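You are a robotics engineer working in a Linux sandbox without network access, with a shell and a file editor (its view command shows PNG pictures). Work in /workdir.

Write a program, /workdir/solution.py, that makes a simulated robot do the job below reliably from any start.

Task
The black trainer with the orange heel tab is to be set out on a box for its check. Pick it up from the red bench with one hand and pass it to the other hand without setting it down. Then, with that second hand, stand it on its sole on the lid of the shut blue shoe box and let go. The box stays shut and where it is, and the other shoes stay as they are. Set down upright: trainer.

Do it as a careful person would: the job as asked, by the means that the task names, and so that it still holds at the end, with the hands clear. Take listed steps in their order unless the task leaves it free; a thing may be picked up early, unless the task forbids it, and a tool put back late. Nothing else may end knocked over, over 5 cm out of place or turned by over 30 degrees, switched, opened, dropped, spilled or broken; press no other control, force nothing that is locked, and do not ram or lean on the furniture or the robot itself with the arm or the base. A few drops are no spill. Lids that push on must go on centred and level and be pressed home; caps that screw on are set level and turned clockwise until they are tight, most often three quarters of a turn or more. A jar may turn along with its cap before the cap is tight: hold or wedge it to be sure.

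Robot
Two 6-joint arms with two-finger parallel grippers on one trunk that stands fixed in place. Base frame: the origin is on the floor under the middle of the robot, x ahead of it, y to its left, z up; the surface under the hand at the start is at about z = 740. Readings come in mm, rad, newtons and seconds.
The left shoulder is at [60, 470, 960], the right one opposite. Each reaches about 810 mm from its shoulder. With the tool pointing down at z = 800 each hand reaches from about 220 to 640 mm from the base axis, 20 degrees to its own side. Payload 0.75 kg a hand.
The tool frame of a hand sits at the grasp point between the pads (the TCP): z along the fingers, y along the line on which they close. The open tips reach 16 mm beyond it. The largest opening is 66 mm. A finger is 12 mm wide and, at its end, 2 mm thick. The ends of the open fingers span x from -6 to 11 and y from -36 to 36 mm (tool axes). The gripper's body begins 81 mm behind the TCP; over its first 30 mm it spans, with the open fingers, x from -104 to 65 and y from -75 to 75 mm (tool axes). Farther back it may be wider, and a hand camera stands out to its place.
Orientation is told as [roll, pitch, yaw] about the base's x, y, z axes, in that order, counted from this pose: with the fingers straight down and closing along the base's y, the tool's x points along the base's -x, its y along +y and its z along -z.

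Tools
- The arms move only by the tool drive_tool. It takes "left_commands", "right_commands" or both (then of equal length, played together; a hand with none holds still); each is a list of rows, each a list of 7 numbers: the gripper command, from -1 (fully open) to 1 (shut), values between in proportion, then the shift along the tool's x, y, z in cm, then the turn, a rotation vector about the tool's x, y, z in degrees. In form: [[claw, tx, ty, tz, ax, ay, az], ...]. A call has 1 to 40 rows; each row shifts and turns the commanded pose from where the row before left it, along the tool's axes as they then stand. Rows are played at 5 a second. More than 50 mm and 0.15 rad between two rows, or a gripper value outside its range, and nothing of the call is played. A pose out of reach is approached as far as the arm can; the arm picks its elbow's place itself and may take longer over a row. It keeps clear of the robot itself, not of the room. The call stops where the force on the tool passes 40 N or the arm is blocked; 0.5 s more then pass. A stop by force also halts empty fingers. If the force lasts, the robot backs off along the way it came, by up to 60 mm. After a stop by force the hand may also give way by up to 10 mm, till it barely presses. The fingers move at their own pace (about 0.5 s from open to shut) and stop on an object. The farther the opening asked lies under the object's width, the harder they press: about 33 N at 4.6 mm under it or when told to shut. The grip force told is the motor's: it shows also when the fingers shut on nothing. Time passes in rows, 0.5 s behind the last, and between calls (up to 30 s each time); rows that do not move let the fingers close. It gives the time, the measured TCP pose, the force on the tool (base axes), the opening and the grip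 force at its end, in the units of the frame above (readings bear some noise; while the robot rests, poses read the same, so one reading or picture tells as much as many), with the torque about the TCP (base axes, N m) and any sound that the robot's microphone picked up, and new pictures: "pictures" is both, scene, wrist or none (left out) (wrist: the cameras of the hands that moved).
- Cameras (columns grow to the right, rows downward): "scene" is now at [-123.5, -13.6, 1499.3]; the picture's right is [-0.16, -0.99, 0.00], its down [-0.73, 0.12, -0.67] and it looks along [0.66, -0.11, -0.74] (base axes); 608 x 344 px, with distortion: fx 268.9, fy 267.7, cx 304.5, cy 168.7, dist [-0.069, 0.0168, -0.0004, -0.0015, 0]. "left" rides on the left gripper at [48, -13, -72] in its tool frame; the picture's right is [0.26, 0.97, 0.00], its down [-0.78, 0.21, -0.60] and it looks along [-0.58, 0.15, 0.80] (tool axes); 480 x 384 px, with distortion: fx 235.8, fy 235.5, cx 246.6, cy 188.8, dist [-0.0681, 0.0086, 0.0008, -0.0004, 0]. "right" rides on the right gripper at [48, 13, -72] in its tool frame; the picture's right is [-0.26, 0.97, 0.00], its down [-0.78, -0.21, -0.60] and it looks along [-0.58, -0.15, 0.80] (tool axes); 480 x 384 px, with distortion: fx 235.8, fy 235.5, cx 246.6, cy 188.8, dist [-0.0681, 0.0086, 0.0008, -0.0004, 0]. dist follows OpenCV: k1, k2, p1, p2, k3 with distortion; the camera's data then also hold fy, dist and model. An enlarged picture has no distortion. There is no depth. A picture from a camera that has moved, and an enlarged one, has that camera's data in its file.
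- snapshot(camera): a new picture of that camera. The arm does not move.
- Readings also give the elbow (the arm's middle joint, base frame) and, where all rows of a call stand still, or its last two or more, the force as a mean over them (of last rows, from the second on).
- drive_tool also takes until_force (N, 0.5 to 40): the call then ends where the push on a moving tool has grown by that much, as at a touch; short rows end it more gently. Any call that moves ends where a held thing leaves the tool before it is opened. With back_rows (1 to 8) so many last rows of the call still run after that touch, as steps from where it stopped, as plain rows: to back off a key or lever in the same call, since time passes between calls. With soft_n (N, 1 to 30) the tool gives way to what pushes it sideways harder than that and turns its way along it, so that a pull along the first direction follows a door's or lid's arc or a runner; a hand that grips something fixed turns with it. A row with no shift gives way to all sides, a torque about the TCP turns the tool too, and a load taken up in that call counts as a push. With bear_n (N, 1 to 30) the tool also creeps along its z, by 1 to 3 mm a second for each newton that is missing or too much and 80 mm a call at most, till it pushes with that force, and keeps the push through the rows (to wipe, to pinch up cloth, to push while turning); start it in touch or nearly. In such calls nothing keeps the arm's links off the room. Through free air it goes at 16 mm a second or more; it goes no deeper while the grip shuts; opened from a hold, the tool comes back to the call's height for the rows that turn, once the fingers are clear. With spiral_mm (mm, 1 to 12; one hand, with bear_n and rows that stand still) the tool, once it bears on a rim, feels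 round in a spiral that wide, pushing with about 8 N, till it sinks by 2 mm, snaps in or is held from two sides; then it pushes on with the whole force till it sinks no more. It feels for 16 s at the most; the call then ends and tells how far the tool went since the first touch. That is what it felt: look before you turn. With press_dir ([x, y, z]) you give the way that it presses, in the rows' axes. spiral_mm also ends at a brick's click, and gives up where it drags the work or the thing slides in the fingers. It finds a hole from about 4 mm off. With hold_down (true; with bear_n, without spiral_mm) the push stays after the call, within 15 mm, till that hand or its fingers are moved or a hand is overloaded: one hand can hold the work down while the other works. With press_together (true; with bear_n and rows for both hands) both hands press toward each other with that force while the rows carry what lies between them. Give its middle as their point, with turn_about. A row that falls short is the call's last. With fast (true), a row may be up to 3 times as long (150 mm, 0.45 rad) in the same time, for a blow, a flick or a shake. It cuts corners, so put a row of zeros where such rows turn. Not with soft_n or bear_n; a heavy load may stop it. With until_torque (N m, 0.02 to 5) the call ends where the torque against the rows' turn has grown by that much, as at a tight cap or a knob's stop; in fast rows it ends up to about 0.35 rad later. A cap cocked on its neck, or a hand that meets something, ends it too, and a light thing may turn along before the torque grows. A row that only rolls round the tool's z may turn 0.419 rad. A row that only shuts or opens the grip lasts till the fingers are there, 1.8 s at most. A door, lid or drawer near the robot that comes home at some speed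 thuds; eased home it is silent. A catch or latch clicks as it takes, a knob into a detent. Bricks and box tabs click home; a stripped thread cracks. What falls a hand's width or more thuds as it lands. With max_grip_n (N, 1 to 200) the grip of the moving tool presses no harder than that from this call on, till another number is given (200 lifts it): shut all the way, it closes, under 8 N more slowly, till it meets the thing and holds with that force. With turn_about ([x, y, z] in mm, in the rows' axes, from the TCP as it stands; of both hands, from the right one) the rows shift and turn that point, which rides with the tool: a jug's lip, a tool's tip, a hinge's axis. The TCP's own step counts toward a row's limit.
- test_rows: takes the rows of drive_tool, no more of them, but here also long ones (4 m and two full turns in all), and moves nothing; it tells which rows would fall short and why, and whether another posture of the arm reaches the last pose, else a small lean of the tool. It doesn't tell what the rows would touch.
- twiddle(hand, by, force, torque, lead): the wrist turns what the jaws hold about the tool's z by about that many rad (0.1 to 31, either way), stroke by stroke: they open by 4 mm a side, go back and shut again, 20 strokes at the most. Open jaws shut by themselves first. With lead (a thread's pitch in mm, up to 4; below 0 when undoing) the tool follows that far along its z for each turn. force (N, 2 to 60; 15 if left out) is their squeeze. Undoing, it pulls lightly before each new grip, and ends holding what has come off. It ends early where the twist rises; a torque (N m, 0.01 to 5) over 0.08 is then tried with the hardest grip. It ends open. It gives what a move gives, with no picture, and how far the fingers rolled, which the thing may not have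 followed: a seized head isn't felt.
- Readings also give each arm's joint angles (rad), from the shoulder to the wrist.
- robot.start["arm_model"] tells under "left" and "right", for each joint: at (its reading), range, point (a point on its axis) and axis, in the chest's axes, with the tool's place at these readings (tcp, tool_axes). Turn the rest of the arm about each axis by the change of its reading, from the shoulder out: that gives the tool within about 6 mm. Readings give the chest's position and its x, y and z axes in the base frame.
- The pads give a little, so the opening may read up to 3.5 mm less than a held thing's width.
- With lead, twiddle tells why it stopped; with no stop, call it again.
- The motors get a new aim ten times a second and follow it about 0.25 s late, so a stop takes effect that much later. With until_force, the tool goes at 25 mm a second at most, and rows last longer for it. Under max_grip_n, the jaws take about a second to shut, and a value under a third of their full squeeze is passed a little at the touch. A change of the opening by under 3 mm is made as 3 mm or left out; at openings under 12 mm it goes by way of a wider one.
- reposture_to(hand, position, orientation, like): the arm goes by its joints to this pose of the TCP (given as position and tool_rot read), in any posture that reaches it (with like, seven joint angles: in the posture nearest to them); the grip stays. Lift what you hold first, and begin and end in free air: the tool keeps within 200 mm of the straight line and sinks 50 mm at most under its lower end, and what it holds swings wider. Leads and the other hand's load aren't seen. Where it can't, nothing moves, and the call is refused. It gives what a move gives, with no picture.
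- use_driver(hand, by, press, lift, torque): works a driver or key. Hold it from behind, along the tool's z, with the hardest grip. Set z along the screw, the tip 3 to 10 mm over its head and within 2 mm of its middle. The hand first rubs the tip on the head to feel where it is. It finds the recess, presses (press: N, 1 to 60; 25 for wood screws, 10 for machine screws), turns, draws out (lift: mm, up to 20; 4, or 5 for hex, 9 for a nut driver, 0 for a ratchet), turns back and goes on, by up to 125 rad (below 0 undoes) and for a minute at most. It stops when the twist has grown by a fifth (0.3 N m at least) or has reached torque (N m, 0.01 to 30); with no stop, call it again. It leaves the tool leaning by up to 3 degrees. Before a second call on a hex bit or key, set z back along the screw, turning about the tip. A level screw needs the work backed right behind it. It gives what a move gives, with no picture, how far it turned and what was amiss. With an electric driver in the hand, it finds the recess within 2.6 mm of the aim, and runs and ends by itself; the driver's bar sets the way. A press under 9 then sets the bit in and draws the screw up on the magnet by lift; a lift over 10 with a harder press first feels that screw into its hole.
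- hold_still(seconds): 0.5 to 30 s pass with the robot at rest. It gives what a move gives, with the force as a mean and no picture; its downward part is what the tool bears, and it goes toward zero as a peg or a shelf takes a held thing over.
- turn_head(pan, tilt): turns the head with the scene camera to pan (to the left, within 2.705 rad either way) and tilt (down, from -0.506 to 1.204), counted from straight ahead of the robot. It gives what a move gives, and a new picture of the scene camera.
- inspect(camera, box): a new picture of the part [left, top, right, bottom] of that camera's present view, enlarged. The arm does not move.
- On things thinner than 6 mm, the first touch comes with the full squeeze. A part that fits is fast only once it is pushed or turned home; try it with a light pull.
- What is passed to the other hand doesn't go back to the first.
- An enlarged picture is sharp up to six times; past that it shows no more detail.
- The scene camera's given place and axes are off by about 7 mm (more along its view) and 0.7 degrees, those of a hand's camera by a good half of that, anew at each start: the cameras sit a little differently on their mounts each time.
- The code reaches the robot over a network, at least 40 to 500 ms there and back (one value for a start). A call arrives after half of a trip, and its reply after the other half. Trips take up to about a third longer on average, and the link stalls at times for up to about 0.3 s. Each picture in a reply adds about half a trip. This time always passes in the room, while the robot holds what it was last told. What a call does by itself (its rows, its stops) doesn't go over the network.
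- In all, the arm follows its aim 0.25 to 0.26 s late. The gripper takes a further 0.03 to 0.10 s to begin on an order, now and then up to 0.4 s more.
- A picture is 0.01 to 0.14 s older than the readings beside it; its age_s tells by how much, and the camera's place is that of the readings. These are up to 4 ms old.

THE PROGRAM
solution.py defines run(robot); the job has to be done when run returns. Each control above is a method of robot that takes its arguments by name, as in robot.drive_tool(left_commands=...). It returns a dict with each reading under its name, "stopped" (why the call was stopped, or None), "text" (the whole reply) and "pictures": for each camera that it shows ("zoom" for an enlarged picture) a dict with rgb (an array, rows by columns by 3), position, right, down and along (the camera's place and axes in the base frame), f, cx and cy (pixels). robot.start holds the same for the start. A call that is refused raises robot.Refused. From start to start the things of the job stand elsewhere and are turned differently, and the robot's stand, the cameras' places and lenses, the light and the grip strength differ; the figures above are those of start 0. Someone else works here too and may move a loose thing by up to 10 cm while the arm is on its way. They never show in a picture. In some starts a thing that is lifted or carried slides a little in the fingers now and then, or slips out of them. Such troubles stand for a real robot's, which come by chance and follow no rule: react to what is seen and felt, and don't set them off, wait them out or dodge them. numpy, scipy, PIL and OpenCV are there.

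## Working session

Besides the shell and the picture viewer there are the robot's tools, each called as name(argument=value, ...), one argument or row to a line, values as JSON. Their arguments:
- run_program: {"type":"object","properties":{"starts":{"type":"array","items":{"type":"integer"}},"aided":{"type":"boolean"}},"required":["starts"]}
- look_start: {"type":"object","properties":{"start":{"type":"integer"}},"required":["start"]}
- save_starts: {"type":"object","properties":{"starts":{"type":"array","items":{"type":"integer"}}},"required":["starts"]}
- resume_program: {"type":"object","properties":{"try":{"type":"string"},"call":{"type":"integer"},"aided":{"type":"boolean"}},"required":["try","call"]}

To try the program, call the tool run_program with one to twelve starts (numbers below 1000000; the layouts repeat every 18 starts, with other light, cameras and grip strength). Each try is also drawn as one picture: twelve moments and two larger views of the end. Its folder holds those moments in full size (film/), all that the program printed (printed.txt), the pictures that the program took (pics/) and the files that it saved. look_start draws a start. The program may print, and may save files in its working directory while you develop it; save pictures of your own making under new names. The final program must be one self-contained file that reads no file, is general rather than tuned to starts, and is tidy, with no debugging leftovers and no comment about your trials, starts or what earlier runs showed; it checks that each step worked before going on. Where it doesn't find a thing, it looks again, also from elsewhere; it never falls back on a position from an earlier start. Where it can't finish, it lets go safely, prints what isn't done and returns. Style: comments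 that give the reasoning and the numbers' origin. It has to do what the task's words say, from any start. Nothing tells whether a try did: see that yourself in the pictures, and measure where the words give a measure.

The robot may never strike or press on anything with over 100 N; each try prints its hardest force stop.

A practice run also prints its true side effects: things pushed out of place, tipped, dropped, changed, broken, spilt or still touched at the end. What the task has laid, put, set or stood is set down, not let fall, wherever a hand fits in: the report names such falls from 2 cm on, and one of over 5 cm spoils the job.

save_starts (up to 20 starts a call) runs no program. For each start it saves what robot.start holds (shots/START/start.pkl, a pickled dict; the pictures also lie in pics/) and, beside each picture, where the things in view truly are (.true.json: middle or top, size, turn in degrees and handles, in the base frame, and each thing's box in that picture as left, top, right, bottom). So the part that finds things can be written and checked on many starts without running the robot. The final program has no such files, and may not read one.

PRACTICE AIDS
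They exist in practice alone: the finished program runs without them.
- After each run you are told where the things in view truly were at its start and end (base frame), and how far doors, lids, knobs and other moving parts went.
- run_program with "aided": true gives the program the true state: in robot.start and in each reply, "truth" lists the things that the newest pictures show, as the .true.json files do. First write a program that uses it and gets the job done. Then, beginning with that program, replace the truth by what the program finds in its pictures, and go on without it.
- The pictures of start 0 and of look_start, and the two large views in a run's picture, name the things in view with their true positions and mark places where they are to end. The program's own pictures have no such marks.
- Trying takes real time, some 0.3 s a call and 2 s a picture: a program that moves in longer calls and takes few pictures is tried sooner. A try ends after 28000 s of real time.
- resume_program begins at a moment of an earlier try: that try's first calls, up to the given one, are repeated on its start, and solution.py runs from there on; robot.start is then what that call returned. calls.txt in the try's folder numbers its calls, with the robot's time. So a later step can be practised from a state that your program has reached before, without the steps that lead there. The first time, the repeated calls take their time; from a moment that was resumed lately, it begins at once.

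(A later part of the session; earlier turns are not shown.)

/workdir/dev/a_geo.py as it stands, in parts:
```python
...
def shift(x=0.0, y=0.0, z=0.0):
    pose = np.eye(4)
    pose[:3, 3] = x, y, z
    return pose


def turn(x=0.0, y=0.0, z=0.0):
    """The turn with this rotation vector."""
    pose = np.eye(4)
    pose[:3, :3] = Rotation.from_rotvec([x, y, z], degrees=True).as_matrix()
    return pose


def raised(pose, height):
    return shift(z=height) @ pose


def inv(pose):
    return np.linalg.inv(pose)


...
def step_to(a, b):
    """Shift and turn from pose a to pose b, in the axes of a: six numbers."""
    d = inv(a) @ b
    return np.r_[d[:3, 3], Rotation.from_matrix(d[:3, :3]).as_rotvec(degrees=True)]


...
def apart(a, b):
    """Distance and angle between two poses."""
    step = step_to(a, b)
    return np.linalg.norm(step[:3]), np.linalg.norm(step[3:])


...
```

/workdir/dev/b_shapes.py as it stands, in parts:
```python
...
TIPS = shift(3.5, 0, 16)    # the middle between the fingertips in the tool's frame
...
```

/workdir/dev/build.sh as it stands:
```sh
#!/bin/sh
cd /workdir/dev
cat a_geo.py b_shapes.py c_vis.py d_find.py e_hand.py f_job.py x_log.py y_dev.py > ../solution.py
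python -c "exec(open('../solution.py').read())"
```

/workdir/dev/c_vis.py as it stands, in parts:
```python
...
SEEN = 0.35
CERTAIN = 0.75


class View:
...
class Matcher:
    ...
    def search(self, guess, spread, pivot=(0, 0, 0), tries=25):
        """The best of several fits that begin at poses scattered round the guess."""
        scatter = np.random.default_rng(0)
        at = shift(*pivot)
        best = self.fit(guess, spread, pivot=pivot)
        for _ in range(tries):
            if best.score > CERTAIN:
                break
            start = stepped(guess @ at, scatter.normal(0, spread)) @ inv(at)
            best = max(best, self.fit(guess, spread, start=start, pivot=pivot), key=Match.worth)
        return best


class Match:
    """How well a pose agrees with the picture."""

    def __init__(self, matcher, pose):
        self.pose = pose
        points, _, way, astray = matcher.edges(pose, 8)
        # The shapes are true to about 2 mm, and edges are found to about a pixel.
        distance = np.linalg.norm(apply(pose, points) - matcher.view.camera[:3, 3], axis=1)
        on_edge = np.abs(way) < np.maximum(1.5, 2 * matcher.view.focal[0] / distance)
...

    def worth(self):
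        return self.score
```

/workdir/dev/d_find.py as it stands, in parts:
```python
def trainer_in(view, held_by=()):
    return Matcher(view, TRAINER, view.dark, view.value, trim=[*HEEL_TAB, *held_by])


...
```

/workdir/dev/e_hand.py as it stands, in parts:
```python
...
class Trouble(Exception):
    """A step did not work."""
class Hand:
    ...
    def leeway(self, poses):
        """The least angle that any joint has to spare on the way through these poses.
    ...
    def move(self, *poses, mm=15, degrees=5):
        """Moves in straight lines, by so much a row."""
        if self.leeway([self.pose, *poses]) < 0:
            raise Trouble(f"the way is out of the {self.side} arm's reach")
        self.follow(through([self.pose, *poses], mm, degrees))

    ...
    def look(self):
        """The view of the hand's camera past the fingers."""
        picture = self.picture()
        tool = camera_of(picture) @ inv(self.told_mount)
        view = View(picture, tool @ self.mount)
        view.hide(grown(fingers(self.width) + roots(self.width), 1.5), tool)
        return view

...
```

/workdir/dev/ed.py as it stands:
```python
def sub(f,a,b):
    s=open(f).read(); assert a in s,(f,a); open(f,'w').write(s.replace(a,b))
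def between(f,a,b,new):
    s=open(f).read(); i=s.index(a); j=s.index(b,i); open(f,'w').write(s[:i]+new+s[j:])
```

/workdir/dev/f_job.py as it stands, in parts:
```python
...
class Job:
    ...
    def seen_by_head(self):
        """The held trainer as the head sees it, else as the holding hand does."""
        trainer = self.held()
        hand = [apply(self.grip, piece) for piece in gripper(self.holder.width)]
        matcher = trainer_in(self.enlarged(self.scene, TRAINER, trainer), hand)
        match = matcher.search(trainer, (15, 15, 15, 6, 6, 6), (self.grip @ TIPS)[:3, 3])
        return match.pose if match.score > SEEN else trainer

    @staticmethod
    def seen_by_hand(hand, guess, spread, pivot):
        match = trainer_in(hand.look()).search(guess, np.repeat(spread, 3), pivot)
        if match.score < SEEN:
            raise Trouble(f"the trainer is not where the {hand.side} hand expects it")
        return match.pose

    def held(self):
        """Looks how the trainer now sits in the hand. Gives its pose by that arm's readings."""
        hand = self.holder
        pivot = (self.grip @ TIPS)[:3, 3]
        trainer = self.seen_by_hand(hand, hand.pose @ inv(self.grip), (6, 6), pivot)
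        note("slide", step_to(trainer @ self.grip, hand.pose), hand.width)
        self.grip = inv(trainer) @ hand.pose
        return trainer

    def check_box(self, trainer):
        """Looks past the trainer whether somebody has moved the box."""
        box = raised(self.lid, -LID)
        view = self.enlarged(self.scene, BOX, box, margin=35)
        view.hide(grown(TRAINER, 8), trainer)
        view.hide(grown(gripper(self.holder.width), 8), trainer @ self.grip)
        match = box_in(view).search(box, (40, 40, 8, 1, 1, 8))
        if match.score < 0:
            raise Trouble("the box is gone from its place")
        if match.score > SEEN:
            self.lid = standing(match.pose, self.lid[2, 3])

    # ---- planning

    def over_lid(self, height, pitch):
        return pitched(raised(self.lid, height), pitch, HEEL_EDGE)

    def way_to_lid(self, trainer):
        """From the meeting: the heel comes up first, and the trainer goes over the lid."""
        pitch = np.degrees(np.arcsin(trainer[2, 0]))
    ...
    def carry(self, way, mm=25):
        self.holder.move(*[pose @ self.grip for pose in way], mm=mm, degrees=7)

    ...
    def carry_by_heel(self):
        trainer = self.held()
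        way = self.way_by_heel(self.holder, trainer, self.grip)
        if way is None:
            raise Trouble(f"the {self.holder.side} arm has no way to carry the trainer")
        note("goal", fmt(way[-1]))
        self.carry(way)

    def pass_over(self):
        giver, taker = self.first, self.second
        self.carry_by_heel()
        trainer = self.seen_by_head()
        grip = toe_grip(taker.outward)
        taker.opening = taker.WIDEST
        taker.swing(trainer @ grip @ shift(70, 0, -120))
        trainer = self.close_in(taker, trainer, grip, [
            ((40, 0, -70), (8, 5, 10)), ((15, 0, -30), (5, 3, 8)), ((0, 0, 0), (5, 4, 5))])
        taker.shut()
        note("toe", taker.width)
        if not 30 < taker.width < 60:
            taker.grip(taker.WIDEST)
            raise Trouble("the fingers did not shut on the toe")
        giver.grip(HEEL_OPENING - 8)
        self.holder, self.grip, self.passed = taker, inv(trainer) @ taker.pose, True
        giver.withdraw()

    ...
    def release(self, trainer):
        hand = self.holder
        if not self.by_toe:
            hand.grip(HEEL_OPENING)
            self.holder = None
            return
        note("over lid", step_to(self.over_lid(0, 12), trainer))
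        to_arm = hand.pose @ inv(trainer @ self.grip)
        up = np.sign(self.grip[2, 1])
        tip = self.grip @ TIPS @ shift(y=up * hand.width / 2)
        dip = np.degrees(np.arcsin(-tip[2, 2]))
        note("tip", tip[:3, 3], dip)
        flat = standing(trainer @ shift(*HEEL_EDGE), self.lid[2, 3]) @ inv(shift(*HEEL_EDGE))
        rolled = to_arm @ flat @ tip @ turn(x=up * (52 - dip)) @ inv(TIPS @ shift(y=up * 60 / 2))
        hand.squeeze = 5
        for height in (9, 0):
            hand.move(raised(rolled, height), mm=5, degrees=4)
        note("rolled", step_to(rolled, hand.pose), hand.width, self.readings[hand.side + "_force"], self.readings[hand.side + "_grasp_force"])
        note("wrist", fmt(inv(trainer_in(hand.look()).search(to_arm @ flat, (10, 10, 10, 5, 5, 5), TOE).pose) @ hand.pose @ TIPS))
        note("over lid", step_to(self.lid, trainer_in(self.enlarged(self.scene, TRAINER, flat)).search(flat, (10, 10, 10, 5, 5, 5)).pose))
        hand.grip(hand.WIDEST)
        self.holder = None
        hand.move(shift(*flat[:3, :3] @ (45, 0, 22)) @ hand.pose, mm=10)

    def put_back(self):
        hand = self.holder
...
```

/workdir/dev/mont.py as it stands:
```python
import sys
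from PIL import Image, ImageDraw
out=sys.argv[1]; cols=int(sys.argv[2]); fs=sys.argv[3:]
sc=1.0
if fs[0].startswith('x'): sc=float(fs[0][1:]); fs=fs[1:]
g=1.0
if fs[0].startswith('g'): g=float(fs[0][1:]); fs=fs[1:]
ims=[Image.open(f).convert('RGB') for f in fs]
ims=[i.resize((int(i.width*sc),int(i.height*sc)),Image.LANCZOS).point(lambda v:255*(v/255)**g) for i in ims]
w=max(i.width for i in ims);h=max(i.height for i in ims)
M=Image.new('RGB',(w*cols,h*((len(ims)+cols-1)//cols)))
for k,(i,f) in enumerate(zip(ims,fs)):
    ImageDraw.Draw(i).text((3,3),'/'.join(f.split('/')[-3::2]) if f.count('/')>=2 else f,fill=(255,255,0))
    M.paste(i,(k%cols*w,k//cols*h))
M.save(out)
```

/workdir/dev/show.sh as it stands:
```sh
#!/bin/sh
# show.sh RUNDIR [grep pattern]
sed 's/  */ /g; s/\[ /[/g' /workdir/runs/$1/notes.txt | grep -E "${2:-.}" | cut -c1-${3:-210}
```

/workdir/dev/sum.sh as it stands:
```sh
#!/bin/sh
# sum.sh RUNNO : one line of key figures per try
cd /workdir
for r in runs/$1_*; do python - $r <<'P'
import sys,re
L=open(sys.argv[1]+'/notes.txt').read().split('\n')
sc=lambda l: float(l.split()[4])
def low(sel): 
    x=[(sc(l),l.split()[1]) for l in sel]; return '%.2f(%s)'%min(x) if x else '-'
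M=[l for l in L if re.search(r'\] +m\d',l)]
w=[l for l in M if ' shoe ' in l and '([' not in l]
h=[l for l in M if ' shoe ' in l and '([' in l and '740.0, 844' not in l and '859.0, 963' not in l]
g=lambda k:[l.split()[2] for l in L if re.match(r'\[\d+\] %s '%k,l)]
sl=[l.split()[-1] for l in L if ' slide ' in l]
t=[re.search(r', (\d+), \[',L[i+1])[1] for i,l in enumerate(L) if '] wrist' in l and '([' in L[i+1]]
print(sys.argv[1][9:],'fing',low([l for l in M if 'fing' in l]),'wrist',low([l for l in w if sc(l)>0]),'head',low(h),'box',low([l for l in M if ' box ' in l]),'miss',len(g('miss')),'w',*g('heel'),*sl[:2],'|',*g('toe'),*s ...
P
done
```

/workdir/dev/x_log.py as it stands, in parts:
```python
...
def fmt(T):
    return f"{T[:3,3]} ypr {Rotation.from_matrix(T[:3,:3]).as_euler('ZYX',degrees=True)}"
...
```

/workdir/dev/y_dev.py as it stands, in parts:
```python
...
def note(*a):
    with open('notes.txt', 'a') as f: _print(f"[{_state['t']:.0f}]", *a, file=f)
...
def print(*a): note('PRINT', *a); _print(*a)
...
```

```bash
cd /workdir && cat > dev/rel.py <<'P'
import re,glob,sys,numpy as np
rows=[]
for f in sorted(glob.glob('/workdir/runs/0*/notes.txt')):
    if int(f[14:17]) not in map(int,sys.argv[1:]): continue
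    L=[re.sub(r'\[ ','[',re.sub(' +',' ',l)) for l in open(f).read().split('\n')]
    for i,l in enumerate(L):
        if '] rolled' in l:
            T=lambda l: eval(l[l.index('(['):])
            before=[T(x) for x in L[:i] if '([' in x][-1]; after=[T(x) for x in L[i:] if '([' in x]
            w=float(re.search(r'\] ([\d.]+) \[',l)[1])
            tip=[x for x in L[:i] if '] tip' in x][-1]
            rows.append((w,f[14:-10],tip[9:32],l[12:28],L[i+2][10:],'tilt',before[2],after[0][2],after[0][3],'dx',after[0][0][0]-before[0][0],after[1][0][0]-after[0][0][0]))
for r in sorted(rows): print(*r)
P
python dev/rel.py 15 16 17 21
```

```text
56.6 015_start0  [83.4 -12.7 48.4] 4.14  [-3.2 -6.1 -4.6 t [100.3 -11.9 27. ] ypr [91.3 -5.3 -126.3] tilt 10 4 [857.0, 980.0] dx -16.0 -4.0
57.1 015_start3 [87.9 -8.4 50.9] 2.9420 [-4.6 -6.4 -4.5   [102.4 -7.7 27.9] ypr [89.2 -5.4 -127.9] tilt 14 5 [857.0, 983.0] dx -16.0 -5.0
57.7 016_start24  [89.2 -13.9 49.3] 2.04  [-0.1 -2.2 -1.1 t [102.7 -14.3 26.5] ypr [85.6 -13.9 -128.6] tilt 13 5 [857.0, 984.0] dx -15.0 -6.0
57.7 016_start35 [89.8 -17.1 48.9] 0.131 [-0.9 -1.2 -1.5   [102.2 -17.7 26.3] ypr [86. -14.1 -129.5] tilt 13 4 [857.0, 979.0] dx -20.0 -3.0
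57.8 016_start27 [84.5 -5.4 51.1] 7.2432  [-1.8 -2.3 -4.  t [101.8 -9.2 27.9] ypr [89.4 -4.8 -127.5] tilt 11 2 [858.0, 973.0] dx -17.0 -3.0
58.0 015_start10  [84.3 3.5 50.3] 5.5940  [-1. -7.7 -5.6  t [103.1 2.8 27.7] ypr [87.4 3.9 -129.2] tilt 11 2 [858.0, 973.0] dx -10.0 -3.0
58.1 015_start16 [88.9 -7.4 50.7] 3.1483 [-0.2 -4.5 -3.6   [100.5 -7. 28.6] ypr [89.3 -2.4 -127.7] tilt 12 4 [857.0, 978.0] dx -15.0 -4.0
58.8 017_start45  [90.1 -16. 47.3] -2.00  [-1.1 0.2 -0.2  t [108.8 -15.5 31. ] ypr [74. -11. -139.8] tilt 13 0 [859.0, 963.0] dx -17.0 0.0
58.9 016_start22 [85.6 -9. 49.7] 6.25566  [-1.1 -1.6 -2.3 t [105.2 -6.4 28.6] ypr [90.4 -3.2 -131.6] tilt 11 1 [859.0, 966.0] dx -17.0 -1.0
58.9 021_start24  [89.9 -17.1 48.2] 0.31  [-2. -2.9 -5.2  t [106.1 -19.5 27.1] ypr [85.6 -14.3 -134.7] tilt 13 5 [857.0, 984.0] dx -18.0 -4.0
59.0 016_start23  [86.5 -8.7 50.6] 2.606  [-0.9 -1.9 -2.9 t [102.2 -8.9 27. ] ypr [90.8 -3.4 -130.2] tilt 11 3 [858.0, 974.0] dx -21.0 -2.0
59.5 015_start7 [83.7 -7.9 50.2] 5.6569 [-3.2 -6.9 -6. 1  [99.9 -3.5 28.3] ypr [89.3 -2.3 -128.3] tilt 11 4 [857.0, 979.0] dx -13.0 -3.0
60.3 016_start20 [87. -6.6 51.2] 5.03855 [-0.5 -2.4 -2.6   [101.1 -7.8 28.2] ypr [92.5 -3.1 -131.2] tilt 11 1 [859.0, 968.0] dx -21.0 -1.0
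60.5 015_start13 [85.4 -0.7 50.8] 6.2789 [-2.7 -6.5 -4.6   [98.9 -1.6 27.5] ypr [94.1 2.7 -129.2] tilt 10 2 [858.0, 974.0] dx -17.0 -3.0
60.5 016_start32 [84.7 -5.7 51.1] 5.1428 [-0.9 -3.8 -3.8   [99.3 -5.9 27.6] ypr [90.1 -2.6 -130.2] tilt 12 3 [858.0, 975.0] dx -21.0 -2.0
60.6 016_start19 [86.3 -3.2 50.6] 5.7555 [-2. -2.9 -2.4 0  [101.5 -3. 27.9] ypr [88.1 -3.7 -133.2] tilt 12 1 [859.0, 969.0] dx -17.0 -1.0
60.8 021_start51 [89.9 -13.9 49.4] 2.298 [-1.2 -1.1 -3. 0  [106. -14.5 27.9] ypr [86.7 -13.9 -137.1] tilt 12 1 [859.0, 968.0] dx -18.0 -1.0
61.0 021_start37  [85.9 -11.9 50. ] 3.16  [-1.6 -4. -6. 1 t [105.8 -11.1 27.3] ypr [86.2 -11.5 -136.7] tilt 12 4 [857.0, 980.0] dx -15.0 -4.0
61.5 016_start30 [85.8 -7.5 51.3] 3.7178 [-1.2 -4.8 -3.7   [102.1 -8. 27.8] ypr [90.6 -5.3 -133.6] tilt 11 0 [859.0, 963.0] dx -18.0 -5.0
61.5 021_start52  [82.4 -17.3 48.6] 1.21  [-2.1 -1.6 -2.5 t [105.7 -14.2 26.8] ypr [90.1 -12.7 -136.9] tilt 11 2 [858.0, 970.0] dx -10.0 -1.0
61.6 021_start53 [81.2 -11.2 49. ] 3.214 [-1.4 -1.4 -5. 0  [107.1 -7.7 28.8] ypr [90.2 -6.6 -136.4] tilt 13 2 [858.0, 971.0] dx -13.0 -1.0
62.0 016_start29  [80.4 -11.9 51. ] 1.97  [0.6 -0.2 -2.4  t [101.7 -7.4 27.3] ypr [94.5 -2.8 -133.5] tilt 13 1 [859.0, 966.0] dx -17.0 -1.0
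62.1 016_start33 [86.3 -2.9 51.3] 4.4173 [-2. -0.5 -1.5 0  [100. -1.4 28.3] ypr [90.1 1.8 -131.9] tilt 12 1 [858.0, 969.0] dx -21.0 -1.0
62.3 016_start26 [82. -0.5 50.5] 6.22899 [0.9 4.3 5.8 0.4  [100.9 0.4 27.7] ypr [91. 0.1 -132.6] tilt 12 0 [859.0, 963.0] dx -13.0 -31.0
62.3 017_start43 [85.6 -9.5 49.5] 4.8054 [-1.8 -2.2 -3.4   [105.4 -9.9 27.8] ypr [85.3 -8.3 -137.5] tilt 14 1 [859.0, 966.0] dx -17.0 -1.0
62.3 021_start45  [85.4 -7.6 51.6] 1.029  [-1.4 -2.1 -4.5 t [104.7 -7.6 28.4] ypr [91.6 -6.4 -136.9] tilt 11 2 [858.0, 973.0] dx -15.0 -2.0
62.5 017_start37  [88.1 -7.6 50.8] 5.542  [0.1 -5.4 -3.4  t [104.6 -8.5 27.6] ypr [85.9 -8.4 -136.9] tilt 14 4 [857.0, 980.0] dx -19.0 -5.0
63.2 017_start40 [84.5 -6.7 50.6] 5.3876 [-1.7 -5.3 -3.2   [103.2 -5.3 30. ] ypr [92.4 -1.8 -137.2] tilt 11 2 [858.0, 972.0] dx -18.0 -2.0
63.6 017_start38 [86.6 -5.9 51.3] 4.6048 [-2.5 -2.3 -4.6   [104.4 -9.3 28.5] ypr [95.5 -2. -138. ] tilt 11 2 [858.0, 971.0] dx -25.0 -1.0
63.8 021_start26 [79.6 -4.3 50.6] 5.1246  [-2.8 -1.6 -2.8 t [103.5 -4.1 28.9] ypr [94.4 -0.1 -137. ] tilt 12 3 [858.0, 974.0] dx -11.0 -3.0
64.0 017_start46 [87.7 -7.1 50.9] 3.6273 [-2.8 -3.5 -1.9   [104.4 -4.9 29.7] ypr [87.2 -2.9 -137.9] tilt 12 1 [859.0, 967.0] dx -19.0 -2.0
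64.0 017_start49  [93.4 6.1 51.5] -0.707  [-1.7 -1.9 -2.8 t [104.1 -0.8 30. ] ypr [94. 7.4 -137.3] tilt 12 2 [858.0, 971.0] dx -24.0 -1.0
64.1 017_start26 [84.1 -2. 50.5] 6.15086 [-0.5 -3.5 -1.1   [103.2 -4.4 28.1] ypr [91.3 0.7 -136.6] tilt 12 2 [858.0, 973.0] dx -13.0 -3.0
64.3 021_start50 [82.5 0.2 50.7] 5.97124 [-2.3 -4.6 -4.7   [103. -2.8 28. ] ypr [90.9 0.8 -136.7] tilt 12 3 [858.0, 974.0] dx -19.0 -2.0
64.4 017_start42 [87.3 -2.9 51.1] 5.5460 [-3.8 -2.9 -3.5   [102.5 -3.8 28.5] ypr [91.1 -1.2 -137.6] tilt 13 2 [858.0, 972.0] dx -20.0 -2.0
64.5 021_start39  [87. -0.5 52.3] 4.5180  [-3.3 -6.2 -4.  t [103.7 -3. 29.6] ypr [88.2 -1.7 -137.9] tilt 11 0 [859.0, 963.0] dx -16.0 -1.0
64.6 017_start36 [85.3 -22.8 51.6] -10.4  [-5.4 1.1 -2.5  t [107.9 -14. 29. ] ypr [94.2 -4.4 -144. ] tilt 11 5 [857.0, 982.0] dx -29.0 -3.0
64.8 021_start49 [81.2 -0.7 51.7] 2.7176 [-2.4 -2.5 -1.3   [103.5 -3.9 29.7] ypr [95.7 4.4 -138. ] tilt 10 1 [859.0, 967.0] dx -11.0 -1.0
65.6 021_start55  [86. -0.1 50.6] 5.5303  [-2.6 -1.6 -4.2 t [105.1 -0.9 29.8] ypr [87.8 -0.4 -140.6] tilt 13 1 [859.0, 968.0] dx -18.0 -20.0
65.9 021_start54 [90.2 -14.4 48.9] -9.02 [-0.7 -7.7 -6.1   [105. -10.2 29.6] ypr [91.6 1.5 -140.7] tilt 12 8 [856.0, 997.0] dx -25.0 -30.0
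66.0 017_start23  [96.2 -8.4 48. ] -3.77  [-2.6 -4. -7. 1 t [104.7 -6.2 27.8] ypr [92.7 -0.1 -140.1] tilt 11 3 [858.0, 974.0] dx -28.0 -14.0
```

```bash
cd /workdir/dev && python - <<'P'
from ed import *
f='f_job.py'
sub('c_vis.py',"""        return best


class Match:""","""        return best

    def doubt(self, match, spread, pivot):
        \"\"\"The match, unless a search this wide round it finds one that is clearly better.\"\"\"
        if match.score > CERTAIN:
            return match
        rival = self.search(match.pose, spread, pivot)
        return rival if rival.score > match.score + CLEARLY else match


class Match:""")
sub('c_vis.py',"CERTAIN = 0.75\n","CERTAIN = 0.75\nCLEARLY = 0.2\n")
sub('c_vis.py',"30)\n\n\n    def worth","30)\n\n    def worth")
between(f,"    @staticmethod\n    def seen_by_hand","    def check_box",'''    @staticmethod
    def seen_by_hand(hand, guess, spread, pivot):
        matcher = trainer_in(hand.look())
        match = matcher.search(guess, np.repeat(spread, 3), pivot)
        if match.score < SEEN:
            raise Trouble(f"the trainer is not where the {hand.side} hand expects it")
        pose = matcher.doubt(match, (50, 50, 3, 1, 1, 4), pivot).pose
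        if apart(match.pose, pose)[0] > 20:
            raise Trouble("the trainer has been moved")
        return pose

    def held(self):
        """Looks how the trainer now sits in the hand. Gives its pose by that arm's readings."""
        hand = self.holder
        matcher = trainer_in(hand.look())
        match = Match(matcher, hand.pose @ inv(self.grip))
        note("kept", round(match.score, 2))
        for spread in (5, 12):
            match = matcher.doubt(match, [spread] * 6, (self.grip @ TIPS)[:3, 3])
            if match.score > SEEN - CLEARLY:
                break
        else:
            raise Trouble(f"the trainer is not to be seen in the {hand.side} hand")
        note("slide", step_to(match.pose @ self.grip, hand.pose), hand.width)
        self.grip = inv(match.pose) @ hand.pose
        return match.pose

''')
sub(f,"""        note("goal", fmt(way[-1]))
        self.carry(way)
""","""        note("goal", fmt(way[-1]))
        self.carry(way)
        return way[-1]
""")
sub(f,"""        self.carry_by_heel()
        trainer = self.seen_by_head()
""","""        meeting = self.carry_by_heel()
        trainer = self.seen_by_head()
        righted = meeting @ inv(trainer) @ giver.pose
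        note("meeting", step_to(meeting, trainer))
        if apart(meeting, trainer)[1] > 6 and giver.leeway([giver.pose, righted]) > 3:
            giver.move(righted)
            trainer = self.seen_by_head()
            note("meeting", step_to(meeting, trainer))
""")
between(f,"        rolled = to_arm","        note(\"rolled\"",'''        hand.squeeze = 5

        def roll_to(angle, height):
            pose = flat @ tip @ turn(x=up * (angle - dip)) @ inv(TIPS @ shift(y=up * 60 / 2))
            hand.move(to_arm @ raised(pose, height), mm=5, degrees=4)
            note("roll", angle, hand.width)
            return to_arm @ pose

        roll_to(42, 9)
        rolled = roll_to(42 + np.clip((60 - hand.width) / 0.7, 0, 12), 0)
''')
sub(f,"(45, 0, 22)","(40, 0, 28)")
P
./build.sh
```

```text
(no output)
```

run_program(
  starts=[52,54,24,56,57,58,59,60,61,62,63,64],
  aided=true,
)

```text
start 52: the program ran to its end; ended at 112 s after 67 calls; force stops 0; side effects: none; picture: runs/023_start52/film.png
truly, at the start (base frame, mm): orange-tabbed trainer middle [527.0, 217.0, 792.0], turned -45.0 degrees; box lid middle [440.0, -150.0, 842.0], turned 0.0 degrees; shoe box middle [440.0, -150.0, 798.0], turned 0.0 degrees; gym shoe middle [400.0, 448.0, 790.0], turned 0.0 degrees
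truly, at the end (base frame, mm): orange-tabbed trainer middle [429.0, -152.0, 911.0], turned -179.0 degrees; box lid middle [440.0, -150.0, 842.0], turned 0.0 degrees; gym shoe middle [400.0, 448.0, 790.0], turned 0.0 degrees
done

start 54: the program ran to its end; ended at 193 s after 98 calls; force stops 1, the hardest at 40 N; side effects: none; picture: runs/023_start54/film.png
truly, at the start (base frame, mm): orange-tabbed trainer middle [424.0, 211.0, 792.0], turned 105.0 degrees; box lid middle [512.0, -150.0, 842.0], turned 0.0 degrees; gym shoe middle [472.0, 448.0, 790.0], turned 0.0 degrees; shoe box middle [512.0, -150.0, 798.0], turned 0.0 degrees
truly, at the end (base frame, mm): orange-tabbed trainer middle [501.0, -152.0, 911.0], turned 176.0 degrees; box lid middle [512.0, -150.0, 842.0], turned 0.0 degrees; gym shoe middle [472.0, 448.0, 790.0], turned 0.0 degrees
the trainer is not where the left hand expects it
stopped in row 4 (right hand): the force on the tool passed its limit at 40 N (the readings are from after the stop); the commanded pose is now the measured one
done

start 24: the program ran to its end; ended at 158 s after 74 calls; force stops 0; side effects: none; picture: runs/023_start24/film.png
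truly, at the start (base frame, mm): orange-tabbed trainer middle [395.0, 296.0, 792.0], turned -39.0 degrees; box lid middle [510.0, -61.0, 842.0], turned 0.0 degrees; shoe box middle [510.0, -61.0, 798.0], turned 0.0 degrees
truly, at the end (base frame, mm): orange-tabbed trainer middle [511.0, -65.0, 911.0], turned -179.0 degrees; box lid middle [510.0, -61.0, 842.0], turned 0.0 degrees; gym shoe middle [470.0, 537.0, 790.0], turned 0.0 degrees; scrubbing brush middle [437.0, -830.0, 782.0], turned -10.0 degrees
the trainer is not where the left hand expects it
done

start 56: the program ran to its end; ended at 140 s after 77 calls; force stops 0; side effects: none; picture: runs/023_start56/film.png
truly, at the start (base frame, mm): orange-tabbed trainer middle [485.0, 216.0, 792.0], turned -64.0 degrees; box lid middle [410.0, -97.0, 842.0], turned 0.0 degrees; shoe box middle [410.0, -97.0, 798.0], turned 0.0 degrees; gym shoe middle [370.0, 501.0, 790.0], turned 0.0 degrees; trail shoe middle [788.0, 231.0, 1017.0], turned 1.0 degrees; green-striped trainer middle [781.0, 232.0, 1187.0], turned 0.0 degrees
truly, at the end (base frame, mm): orange-tabbed trainer middle [407.0, -93.0, 911.0], turned 177.0 degrees; box lid middle [410.0, -97.0, 842.0], turned 0.0 degrees; gym shoe middle [370.0, 501.0, 790.0], turned 0.0 degrees
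done

start 57: the program ran to its end; ended at 138 s after 74 calls; force stops 0; side effects: none; picture: runs/023_start57/film.png
truly, at the start (base frame, mm): orange-tabbed trainer middle [371.0, 83.0, 792.0], turned 143.0 degrees; box lid middle [511.0, -200.0, 842.0], turned 0.0 degrees; shoe box middle [511.0, -200.0, 798.0], turned 0.0 degrees; gym shoe middle [471.0, 398.0, 790.0], turned 0.0 degrees
truly, at the end (base frame, mm): orange-tabbed trainer middle [499.0, -193.0, 911.0], turned -179.0 degrees; box lid middle [512.0, -200.0, 842.0], turned 0.0 degrees; gym shoe middle [471.0, 398.0, 790.0], turned 0.0 degrees
done

start 58: the program ran to its end; ended at 136 s after 67 calls; force stops 0; side effects: none; picture: runs/023_start58/film.png
truly, at the start (base frame, mm): orange-tabbed trainer middle [414.0, 309.0, 792.0], turned -102.0 degrees; box lid middle [410.0, -82.0, 842.0], turned 0.0 degrees; shoe box middle [410.0, -82.0, 798.0], turned 0.0 degrees; gym shoe middle [370.0, 516.0, 790.0], turned 0.0 degrees
truly, at the end (base frame, mm): orange-tabbed trainer middle [402.0, -83.0, 911.0], turned -179.0 degrees; box lid middle [410.0, -82.0, 842.0], turned 0.0 degrees; gym shoe middle [370.0, 516.0, 790.0], turned 0.0 degrees
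done

start 59: the program ran to its end; ended at 111 s after 65 calls; force stops 0; side effects: none; picture: runs/023_start59/film.png
truly, at the start (base frame, mm): orange-tabbed trainer middle [362.0, 286.0, 792.0], turned -44.0 degrees; box lid middle [460.0, -12.0, 842.0], turned 0.0 degrees; shoe box middle [460.0, -12.0, 798.0], turned 0.0 degrees; gym shoe middle [420.0, 586.0, 790.0], turned 0.0 degrees
truly, at the end (base frame, mm): orange-tabbed trainer middle [450.0, -10.0, 911.0], turned 180.0 degrees; box lid middle [460.0, -12.0, 842.0], turned 0.0 degrees; gym shoe middle [420.0, 586.0, 790.0], turned 0.0 degrees
done

start 60: the program ran to its end; ended at 127 s after 65 calls; force stops 0; side effects: none; picture: runs/023_start60/film.png
truly, at the start (base frame, mm): orange-tabbed trainer middle [395.0, 296.0, 792.0], turned -39.0 degrees; box lid middle [510.0, -61.0, 842.0], turned 0.0 degrees; shoe box middle [510.0, -61.0, 798.0], turned 0.0 degrees
truly, at the end (base frame, mm): orange-tabbed trainer middle [505.0, -60.0, 911.0], turned -179.0 degrees; box lid middle [510.0, -61.0, 842.0], turned 0.0 degrees; gym shoe middle [470.0, 537.0, 790.0], turned 0.0 degrees; scrubbing brush middle [437.0, -829.0, 782.0], turned -10.0 degrees
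done

start 61: the program ran to its end; ended at 119 s after 61 calls; force stops 0; side effects: none; picture: runs/023_start61/film.png
truly, at the start (base frame, mm): orange-tabbed trainer middle [345.0, 153.0, 792.0], turned 110.0 degrees; box lid middle [403.0, -150.0, 842.0], turned 0.0 degrees; shoe box middle [403.0, -150.0, 798.0], turned 0.0 degrees; gym shoe middle [363.0, 448.0, 790.0], turned 0.0 degrees
truly, at the end (base frame, mm): orange-tabbed trainer middle [404.0, -155.0, 911.0], turned -177.0 degrees; box lid middle [403.0, -150.0, 842.0], turned 0.0 degrees; gym shoe middle [363.0, 448.0, 790.0], turned 0.0 degrees
done

start 62: the program ran to its end; ended at 104 s after 66 calls; force stops 0; side effects: none; picture: runs/023_start62/film.png
truly, at the start (base frame, mm): orange-tabbed trainer middle [396.0, 370.0, 792.0], turned -155.0 degrees; box lid middle [460.0, -35.0, 842.0], turned 0.0 degrees; shoe box middle [460.0, -35.0, 798.0], turned 0.0 degrees; gym shoe middle [420.0, 563.0, 790.0], turned 0.0 degrees
truly, at the end (base frame, mm): orange-tabbed trainer middle [450.0, -35.0, 911.0], turned -180.0 degrees; box lid middle [460.0, -35.0, 842.0], turned 0.0 degrees; gym shoe middle [420.0, 563.0, 790.0], turned 0.0 degrees
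done

start 63: the program ran to its end; ended at 162 s after 74 calls; force stops 0; side effects: none; picture: runs/023_start63/film.png
truly, at the start (base frame, mm): orange-tabbed trainer middle [451.0, 269.0, 792.0], turned -46.0 degrees; box lid middle [410.0, -69.0, 842.0], turned 0.0 degrees; shoe box middle [410.0, -69.0, 798.0], turned 0.0 degrees; gym shoe middle [370.0, 529.0, 790.0], turned 0.0 degrees; green-striped trainer middle [780.0, 332.0, 1187.0], turned 0.0 degrees; green-striped trainer middle [781.0, 219.0, 1186.0], turned -1.0 degrees; trail shoe middle [788.0, 331.0, 1017.0], turned 1.0 degrees; trail shoe middle [790.0, 219.0, 1017.0], turned -1.0 degrees
truly, at the end (base frame, mm): orange-tabbed trainer middle [409.0, -70.0, 911.0], turned -180.0 degrees; box lid middle [410.0, -69.0, 842.0], turned 0.0 degrees; gym shoe middle [370.0, 529.0, 790.0], turned 0.0 degrees; scrubbing brush middle [337.0, -829.0, 782.0], turned -10.0 degrees
done

start 64: the program ran to its end; ended at 122 s after 66 calls; force stops 0; side effects: none; picture: runs/023_start64/film.png
truly, at the start (base frame, mm): orange-tabbed trainer middle [392.0, 139.0, 792.0], turned 169.0 degrees; box lid middle [460.0, -289.0, 842.0], turned 0.0 degrees; shoe box middle [460.0, -289.0, 798.0], turned 0.0 degrees; gym shoe middle [420.0, 309.0, 790.0], turned 0.0 degrees
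truly, at the end (base frame, mm): orange-tabbed trainer middle [463.0, -293.0, 911.0], turned -178.0 degrees; box lid middle [460.0, -289.0, 842.0], turned 0.0 degrees; gym shoe middle [420.0, 309.0, 790.0], turned 0.0 degrees; shoe box middle [460.0, -289.0, 798.0], turned 0.0 degrees; scrubbing brush middle [387.0, -829.0, 782.0], turned -10.0 degrees
done
```

```bash
cd /workdir && dev/sum.sh 023; python dev/rel.py 23; for r in runs/023_*; do echo == $r; dev/show.sh ${r#runs/} "kept|meeting|roll " 260 | sed 's/^\[[0-9]*\]//' | tr '\n' ' '; echo; done
```

```text
start24 fing 0.95(m001) wrist 0.51(m036) head 0.68(m039) box 0.78(m033) miss 7 w 17.2 17.2 16.8 | 42.1 38.6 tilt 2 prints 1
start52 fing 0.89(m001) wrist 0.54(m029) head 0.64(m036) box 0.92(m039) miss 10 w 21.7 21.4 21.1 | 42.3 40.0 tilt 1 prints 0
start54 fing 0.95(m001) wrist 0.53(m051) head 0.39(m052) box 0.91(m057) miss 15 w 21.8 21.4 21.1 | 41.9 39.7 tilt 7 prints 2
start56 fing 0.88(m001) wrist 0.53(m011) head 0.62(m015) box 0.89(m053) miss 7 w 21.8 20.4 19.7 | 39.8 39.5 tilt 0 prints 0
start57 fing 0.95(m001) wrist 0.52(m028) head 0.62(m030) box 0.88(m043) miss 12 w 20.6 20.6 20.6 | 42.6 39.1 tilt 0 prints 0
start58 fing 0.69(m001) wrist 0.42(m022) head 0.63(m013) box 0.76(m025) miss 7 w 17.6 17.6 17.2 | 41.6 39.6 tilt 2 prints 0
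start59 fing 1.00(m001) wrist 0.67(m020) head 0.65(m030) box 0.72(m026) miss 7 w 20.6 20.2 19.3 | 42.6 38.6 tilt 3 prints 0
start60 fing 0.88(m001) wrist 0.29(m012) head 0.60(m032) box 0.78(m023) miss 7 w 20.1 20.1 19.5 | 42.6 39.0 tilt 4 prints 0
start61 fing 0.98(m002) wrist 0.49(m027) head 0.74(m022) box 0.88(m035) miss 7 w 23.5 23.1 22.4 | 42.2 39.4 tilt 0 prints 0
start62 fing 0.76(m001) wrist 0.45(m028) head 0.58(m013) box 0.81(m025) miss 8 w 22.2 21.8 21.7 | 41.8 39.6 tilt 3 prints 0
start63 fing 0.80(m001) wrist 0.57(m023) head 0.48(m014) box 0.89(m044) miss 11 w 18.2 18.2 17.5 | 39.9 39.1 tilt 3 prints 0
start64 fing 0.97(m001) wrist 0.61(m028) head 0.73(m014) box 0.83(m034) miss 8 w 19.0 19.0 18.7 | 42.8 38.4 tilt 0 prints 0
59.5 023_start64 [85.8 -10.9 49.6] 2.949  [-0.4 -1.6 -3.1 t [106.1 -10.6 27.9] ypr [82. -10.1 -132.8] tilt 12 0 [859.0, 963.0] dx -15.0 0.0
59.7 023_start60  [85. -8.2 49.7] 5.8423  [-2.5 -3.2 -5.  t [103.2 -7.9 28. ] ypr [87.5 -6.7 -131.9] tilt 13 4 [857.0, 979.0] dx -14.0 -3.0
59.8 023_start59 [86. -9.4 51.2] 4.09476 [-3.7 -0.3 -4.2   [102.2 -10.6 27.4] ypr [92.1 -6.9 -132.9] tilt 12 3 [858.0, 975.0] dx -20.0 -2.0
60.1 023_start24  [84.1 -11.8 50.4] 3.44  [-2. -1.4 -4.1  t [105.2 -9.6 28. ] ypr [90. -7.6 -133.1] tilt 11 2 [858.0, 970.0] dx -14.0 0.0
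60.8 023_start54  [85.4 -3.2 51.9] 4.984  [-5. -5.4 -7.4  t [98.7 -7.1 26.6] ypr [94.9 -2.4 -129.3] tilt 13 7 [856.0, 994.0] dx -21.0 -6.0
61.3 023_start56  [82.8 -6.8 51.5] 3.900  [-5.4 -1. -5.9  t [99.9 -6.5 27.6] ypr [97.7 0.7 -130.7] tilt 12 0 [859.0, 963.0] dx -25.0 1.0
61.5 023_start57  [86.2 -7.6 49.5] 5.386  [-2.4 0.2 -2.3  t [104.8 -7.7 28. ] ypr [89.5 -7.3 -135.4] tilt 14 0 [859.0, 963.0] dx -19.0 0.0
61.6 023_start62 [90.9 -3.2 52. ] 2.7808 [-1.9 -0.7 -1.8   [99.7 -4.8 27.5] ypr [91.8 0.2 -130.6] tilt 13 3 [858.0, 976.0] dx -25.0 -3.0
62.0 023_start58  [85. -7.2 50.7] 4.7731  [-3.6 -3.7 -5.1 t [100.3 -5.3 27.6] ypr [91.9 -1.7 -132. ] tilt 11 2 [858.0, 970.0] dx -23.0 -2.0
62.2 023_start61 [87.2 -6.7 50.2] 6.5495  [-0.2 -0.6 -0.4 t [105.2 -4.8 29.4] ypr [87.8 -4. -134.2] tilt 12 0 [859.0, 964.0] dx -14.0 0.0
62.3 023_start63  [83.8 -6.8 50.9] 3.738  [-3.8 -1.4 -5.1 t [99.8 -7.1 27.3] ypr [91.5 -2.9 -131.9] tilt 13 3 [858.0, 975.0] dx -18.0 -3.0
62.4 023_start52 [85.4 -2.1 51. ] 6.3567 [-1.7 -1.7 -2.8   [100.8 -2.5 28.4] ypr [90.8 -0.9 -132.8] tilt 10 1 [859.0, 968.0] dx -15.0 -1.0
== runs/023_start24
 kept 0.0  kept -1.68  meeting [13.4 -17.5 20.4 2.3 -10.9 -2.8]  kept 0.62  meeting [-11.1 1.4 -3. -0.3 -0.4 1.2]  kept -1.05  kept 0.23  kept 0.52  kept 0.22  kept 0.43  roll 42 56.2  roll 47.42857142857142 60.1 
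== runs/023_start52
 kept -0.25  kept 0.66  meeting [0.6 -18.3 -0.6 0.3 -1.5 -0.9]  kept -1.09  kept 0.65  kept 0.54  kept 0.76  kept 0.54  roll 42 55.9  roll 47.85714285714286 62.4 
== runs/023_start54
 kept 0.12  kept -1.33  meeting [1.9 9.3 -2.2 -7.1 -1.1 -3.1]  kept 0.91  meeting [2.4 -1.8 -1.8 0.4 -0.8 -1. ]  kept 0.85  kept 0.84  meeting [-0.2 5.8 -4.2 -5. -0.6 -2.9]  kept -0.76  kept 0.27  kept 0.53  kept 0.37  kept 0.47  roll 42 57.0  roll 46.285714285714285 60.8 
== runs/023_start56
 kept 0.42  kept -0.84  meeting [-5.1 14. 5.6 1.5 -6.7 3.1]  kept 0.94  meeting [4.8 -5.1 0.5 0.3 -0.5 -0.5]  kept -0.45  kept 0.53  kept 0.55  kept 0.73  kept 0.7  roll 42 58.9  roll 43.57142857142858 61.3 
== runs/023_start57
 kept 0.11  kept 0.45  meeting [-6.1 -10. 8.5 -5.9 -1.6 -1.9]  kept 0.97  meeting [-3.3 -0.3 1.3 0.3 -0.3 -0.1]  kept -0.82  kept 0.46  kept 0.61  kept 0.56  kept 0.51  roll 42 56.3  roll 47.28571428571429 61.5 
== runs/023_start58
 kept 0.0  kept 0.97  meeting [2.1 4.8 -7.5 -4.5 -4.5 3.6]  kept 0.83  meeting [-3.8 -0.9 -5.1 -0.6 -0.2 0.4]  kept -1.06  kept 0.18  kept 0.77  kept 0.75  kept 0.69  roll 42 57.6  roll 45.42857142857142 62.0 
== runs/023_start59
 kept 0.4  kept 0.44  meeting [4.2 -10.6 14.1 -2.3 -6.1 -3.2]  kept 1.0  meeting [-11. 0.3 -5.8 -0. -0.3 0.3]  kept -0.6  kept 0.72  kept 0.72  kept 0.76  kept 0.79  roll 42 56.5  roll 47.0 59.8 
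== runs/023_start60
 kept 0.47  kept -1.75  meeting [-1.2 -4.8 27.5 1.5 -11. -1.9]  kept 0.78  meeting [-2.6 -2.2 -2.3 -0.2 -0.1 0.4]  kept -0.92  kept 0.7  kept 0.7  kept 0.7  kept 0.56  roll 42 56.1  roll 47.57142857142857 59.7 
== runs/023_start61
 kept -0.06  kept 0.13  meeting [0.9 1.7 -11. -4.3 -1.2 0.6]  kept -1.0  kept 0.51  kept 0.62  kept 0.38  kept 0.49  roll 42 56.1  roll 47.57142857142857 62.2 
== runs/023_start62
 kept -0.91  kept 0.9  meeting [-2.2 12.5 24.8 5.6 -9.1 -0.4]  kept 0.94  meeting [6.1 -7.1 -2.2 -1. 0.2 -0.5]  kept -0.53  kept 0.65  kept 0.72  kept 0.59  kept 0.39  roll 42 57.7  roll 45.285714285714285 61.6 
== runs/023_start63
 kept 0.0  kept -1.78  meeting [0.5 12.3 41.4 6.3 -13.6 3.7]  kept 0.95  meeting [8.1 -6.6 -0.6 -0.5 -1.3 -3.3]  kept -0.41  kept 0.21  kept 0.7  kept 0.55  kept 0.45  roll 42 57.0  roll 46.285714285714285 62.3 
== runs/023_start64
 kept 0.16  kept 0.87  meeting [-14. 7.5 -8.3 -3. -2.7 7.5]  kept 1.0  meeting [10.7 -5.1 5.3 0.3 -0.2 -0.7]  kept -0.99  kept 0.74  kept 0.7  kept 0.65  kept 0.48  roll 42 56.4  roll 47.142857142857146 59.5 
```

```bash
cd /workdir && dev/show.sh 023_start54 "m0|miss|REPLY|PRINT|toe|heel|meeting|follow r" 190 | sed -n '22,62p'; python dev/mont.py /tmp/m.png 4 runs/023_start60/m01{1,2,3}.jpg runs/023_start58/m022.jpg
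```

```text
[57] heel 21.8
[59] m016 shoe 108 0.97 [372.9 254.8 773.1] ypr [107.5 1.5 7.7] moved [-9.2 -3.1 -1.7 5.1 0.7 1.8] 
[68] m017 shoe 117 1.00 [392.8 217.6 983.7] ypr [-123.8 -32.6 -3.1] moved [0.4 3.7 1.8 -2.2 -2.2 0.8] 
[68] m018 shoe 272 0.90 [396.1 211.9 979.1] ypr [-128.6 -31.3 -5.2] moved [2. 18.2 -2.6 -4.6 1.6 -3.9] ([407.0, 241.0, 1018.0], -127.0, 33, [896.0, 1140.0])
[68] meeting [1.9 9.3 -2.2 -7.1 -1.1 -3.1]
[70] m019 shoe 257 0.88 [386.9 218.1 979.6] ypr [-126.2 -30.8 1. ] moved [2.8 17. -5. -4.4 1. -4.6] ([393.0, 251.0, 1018.0], -124.0, 31, [901.0, 1136.0])
[70] meeting [2.4 -1.8 -1.8 0.4 -0.8 -1. ]
[76] follow r 24 [0. -0.9 -7.3 0.3 0.2 -0.1] short [-0.2 1.1 -0.7 0.6 -0.1 -0.4] [0.4 -0.9 -0.4 -0. -0.2 0.1] [-0.1 0.7 0.2 -0.2 0. 0. ]
[76] m020 shoe 140 0.83 [391.7 214.2 951.3] ypr [-128.3 -33.6 3.8] moved [-15.9 2.4 -20.4 1.7 -2.9 -1.6] 
[80] follow r 11 [0.9 0.1 -1.9 -0.2 0.1 -0.1] short [0. 0.3 -0.1 0. -0.3 0.2] [0.4 -0.9 -0.5 0. -0.2 0.1] [-0.1 0.8 0.2 -0.2 -0.2 0.1]
[80] m021 shoe 131 0.66 [391.1 219.8 956.3] ypr [-128.5 -33.3 4.3] moved [-0.5 -4.1 6.2 0.3 0.3 -0.3] 
[80] m022 shoe 135 0.67 [391.1 221.8 955.4] ypr [-129.1 -32.9 4.7] moved [-1.7 -2. -0.3 0.1 0.3 -0.5] 
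[80] miss (40, 0, -70) [5.5 6. -1.1 -0.5 -0.2 0.2]
[84] follow r 2 [0.1 0.3 1.2 -0.1 0. -0.2] short [0. -0.2 0.1 -0. 0. 0.2] [0.4 -0.9 -0.4 -0. -0.2 0.1] [-0.1 0.7 0.2 -0.2 -0.2 0.2]
[84] m023 shoe 139 0.63 [391.6 221.2 956.5] ypr [-129.1 -33. 4.6] moved [-1. -1.2 0.6 -0. 0.2 -0.5] 
[84] m024 shoe 134 0.62 [391.4 222.7 955.3] ypr [-130.1 -33. 5.3] moved [-1.5 -2.4 -0.3 0.1 -0. -0.8] 
[84] miss (40, 0, -70) [2. 0.7 0.7 -0.3 -0.5 -0.3]
[88] follow r 6 [-1.2 -0.5 0.4 0.2 0.2 -0. ] short [-0.2 -0.2 0.3 0.4 -0. -0.3] [0.4 -0.9 -0.3 0.2 -0.2 0.1] [-0.2 0.6 0.2 -0.2 -0.2 0. ]
[88] m025 shoe 220 0.64 [391.4 220.7 963.9] ypr [-127.5 -32.4 3.2] moved [4.8 3. 4.8 -0.5 0.7 1.4] 
[88] m026 shoe 225 0.67 [391.3 220.7 964.1] ypr [-127.2 -32.3 2.9] moved [0.2 0.4 0. -0.2 0.1 0.2] 
[88] miss (15, 0, -30) [-5.2 2.9 5.7 -0.5 1.6 -0.3]
[92] follow r 2 [-5.7 11.4 14.6 -1.2 0.2 -0.8] short [-0.4 -1.9 0.4 0.4 0.1 -0.1] [0.1 -2. -0.3 0.2 -0.2 0.1] [-0.2 0.6 0.4 0. -0.2 0. ]
[92] m027 shoe 172 0.59 [390. 221.1 964.1] ypr [-126.9 -32.5 3. ] moved [0.5 -0.7 0.1 0.1 -0.1 0.5] 
[92] m028 shoe 175 0.58 [390.1 221.2 964. ] ypr [-126.9 -32.5 3. ] moved [-0.1 0.1 -0. -0. -0. 0. ] 
[92] miss (15, 0, -30) [-5.3 11.5 15.1 -1.2 0.6 -0.6]
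[96] follow r 3 [-3.6 4.3 3.6 -0.7 -0.1 -0.1] short [-0.3 -0.5 0.1 -0.1 -0.3 -0.1] [-0.1 -2.3 -0.3 0.2 -0.2 0.1] [-0.2 0.6 0.4 -0. -0.3 0. ]
[96] m029 shoe 199 0.64 [390.8 220.8 963.6] ypr [-126.6 -32.7 2.5] moved [-0.5 1.3 -0.1 -0.4 -0.1 0.3] 
[96] m030 shoe 201 0.64 [390.8 220.8 963.7] ypr [-126.6 -32.7 2.4] moved [0. 0.1 0. -0. 0. 0. ] 
[96] miss (15, 0, -30) [-5.1 4.4 3.1 -0.5 0.2 -0.5]
[100] follow r 1 [-2.1 -2.2 -2.6 0.5 -0.2 -0.1] short [-0.2 0.3 -0.1 0.1 0.3 -0.1] [-0.2 -2.1 -0.3 0.2 -0.1 -0. ] [-0.2 0.6 0.4 0. -0.3 0. ]
[100] m031 shoe 184 0.59 [391.4 220.4 962.7] ypr [-126.7 -33. 2.8] moved [-0.7 0.5 -0.2 0.3 -0.4 -0.1] 
[100] m032 shoe 181 0.59 [391.4 220.3 962.7] ypr [-126.7 -33.1 2.8] moved [0.1 0. 0. 0. -0. 0. ] 
[100] miss (15, 0, -30) [-2.5 -1.8 -3.3 0.9 -0.3 0.2]
[105] follow r 5 [3.3 2.4 3.1 -0.7 0.1 0.1] short [0.4 -0.6 0.8 -0.6 -0.8 0.5] [-0.2 -2.1 0.2 -0.1 -0.5 -0. ] [0. 0.2 0.4 0. -0.3 0.4]
[105] m033 shoe 207 0.59 [387.8 221.7 965.4] ypr [-126.7 -33.6 2.6] moved [2.1 -3.5 2.7 -0.2 -0.6 -0. ] 
[105] m034 shoe 205 0.57 [387.7 221.7 965.4] ypr [-126.8 -33.7 2.6] moved [0. -0. 0. -0. -0. -0.] 
[105] miss (0, 0, 0) [6.9 5.2 5.4 -1.1 0.4 -0.1]
[109] REPLY ["right joints allow a turn about the tool's z of: [4.189, -1.745]", 'stops so far: 1, the hardest at 40 N', 'stopped in row 4 (right hand): the force on the tool passed its limi
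[109] PRINT stopped in row 4 (right hand): the force on the tool passed its limit at 40 N (the readings are from after the stop); the commanded pose is now the measured one
[112] follow r 8 [3. -4.9 -6.2 1.4 -0.1 0.3] short [0.2 1.3 -1.3 0.5 1.4 -0.5] [-0.2 -1.4 0.2 0.2 -0.5 -0. ] [0.1 0.2 -0.3 0. 0.6 0.1]
[118] follow r 25 [2.3 -3.5 4.6 -1.8 -0.7 0.1] short [2.5 0.4 -1.2 -1.9 0.9 2.2] [1.3 -1.1 0.2 0.2 -0.5 -0. ] [0.1 0.2 -1.1 -1.1 1.1 1.4]
```

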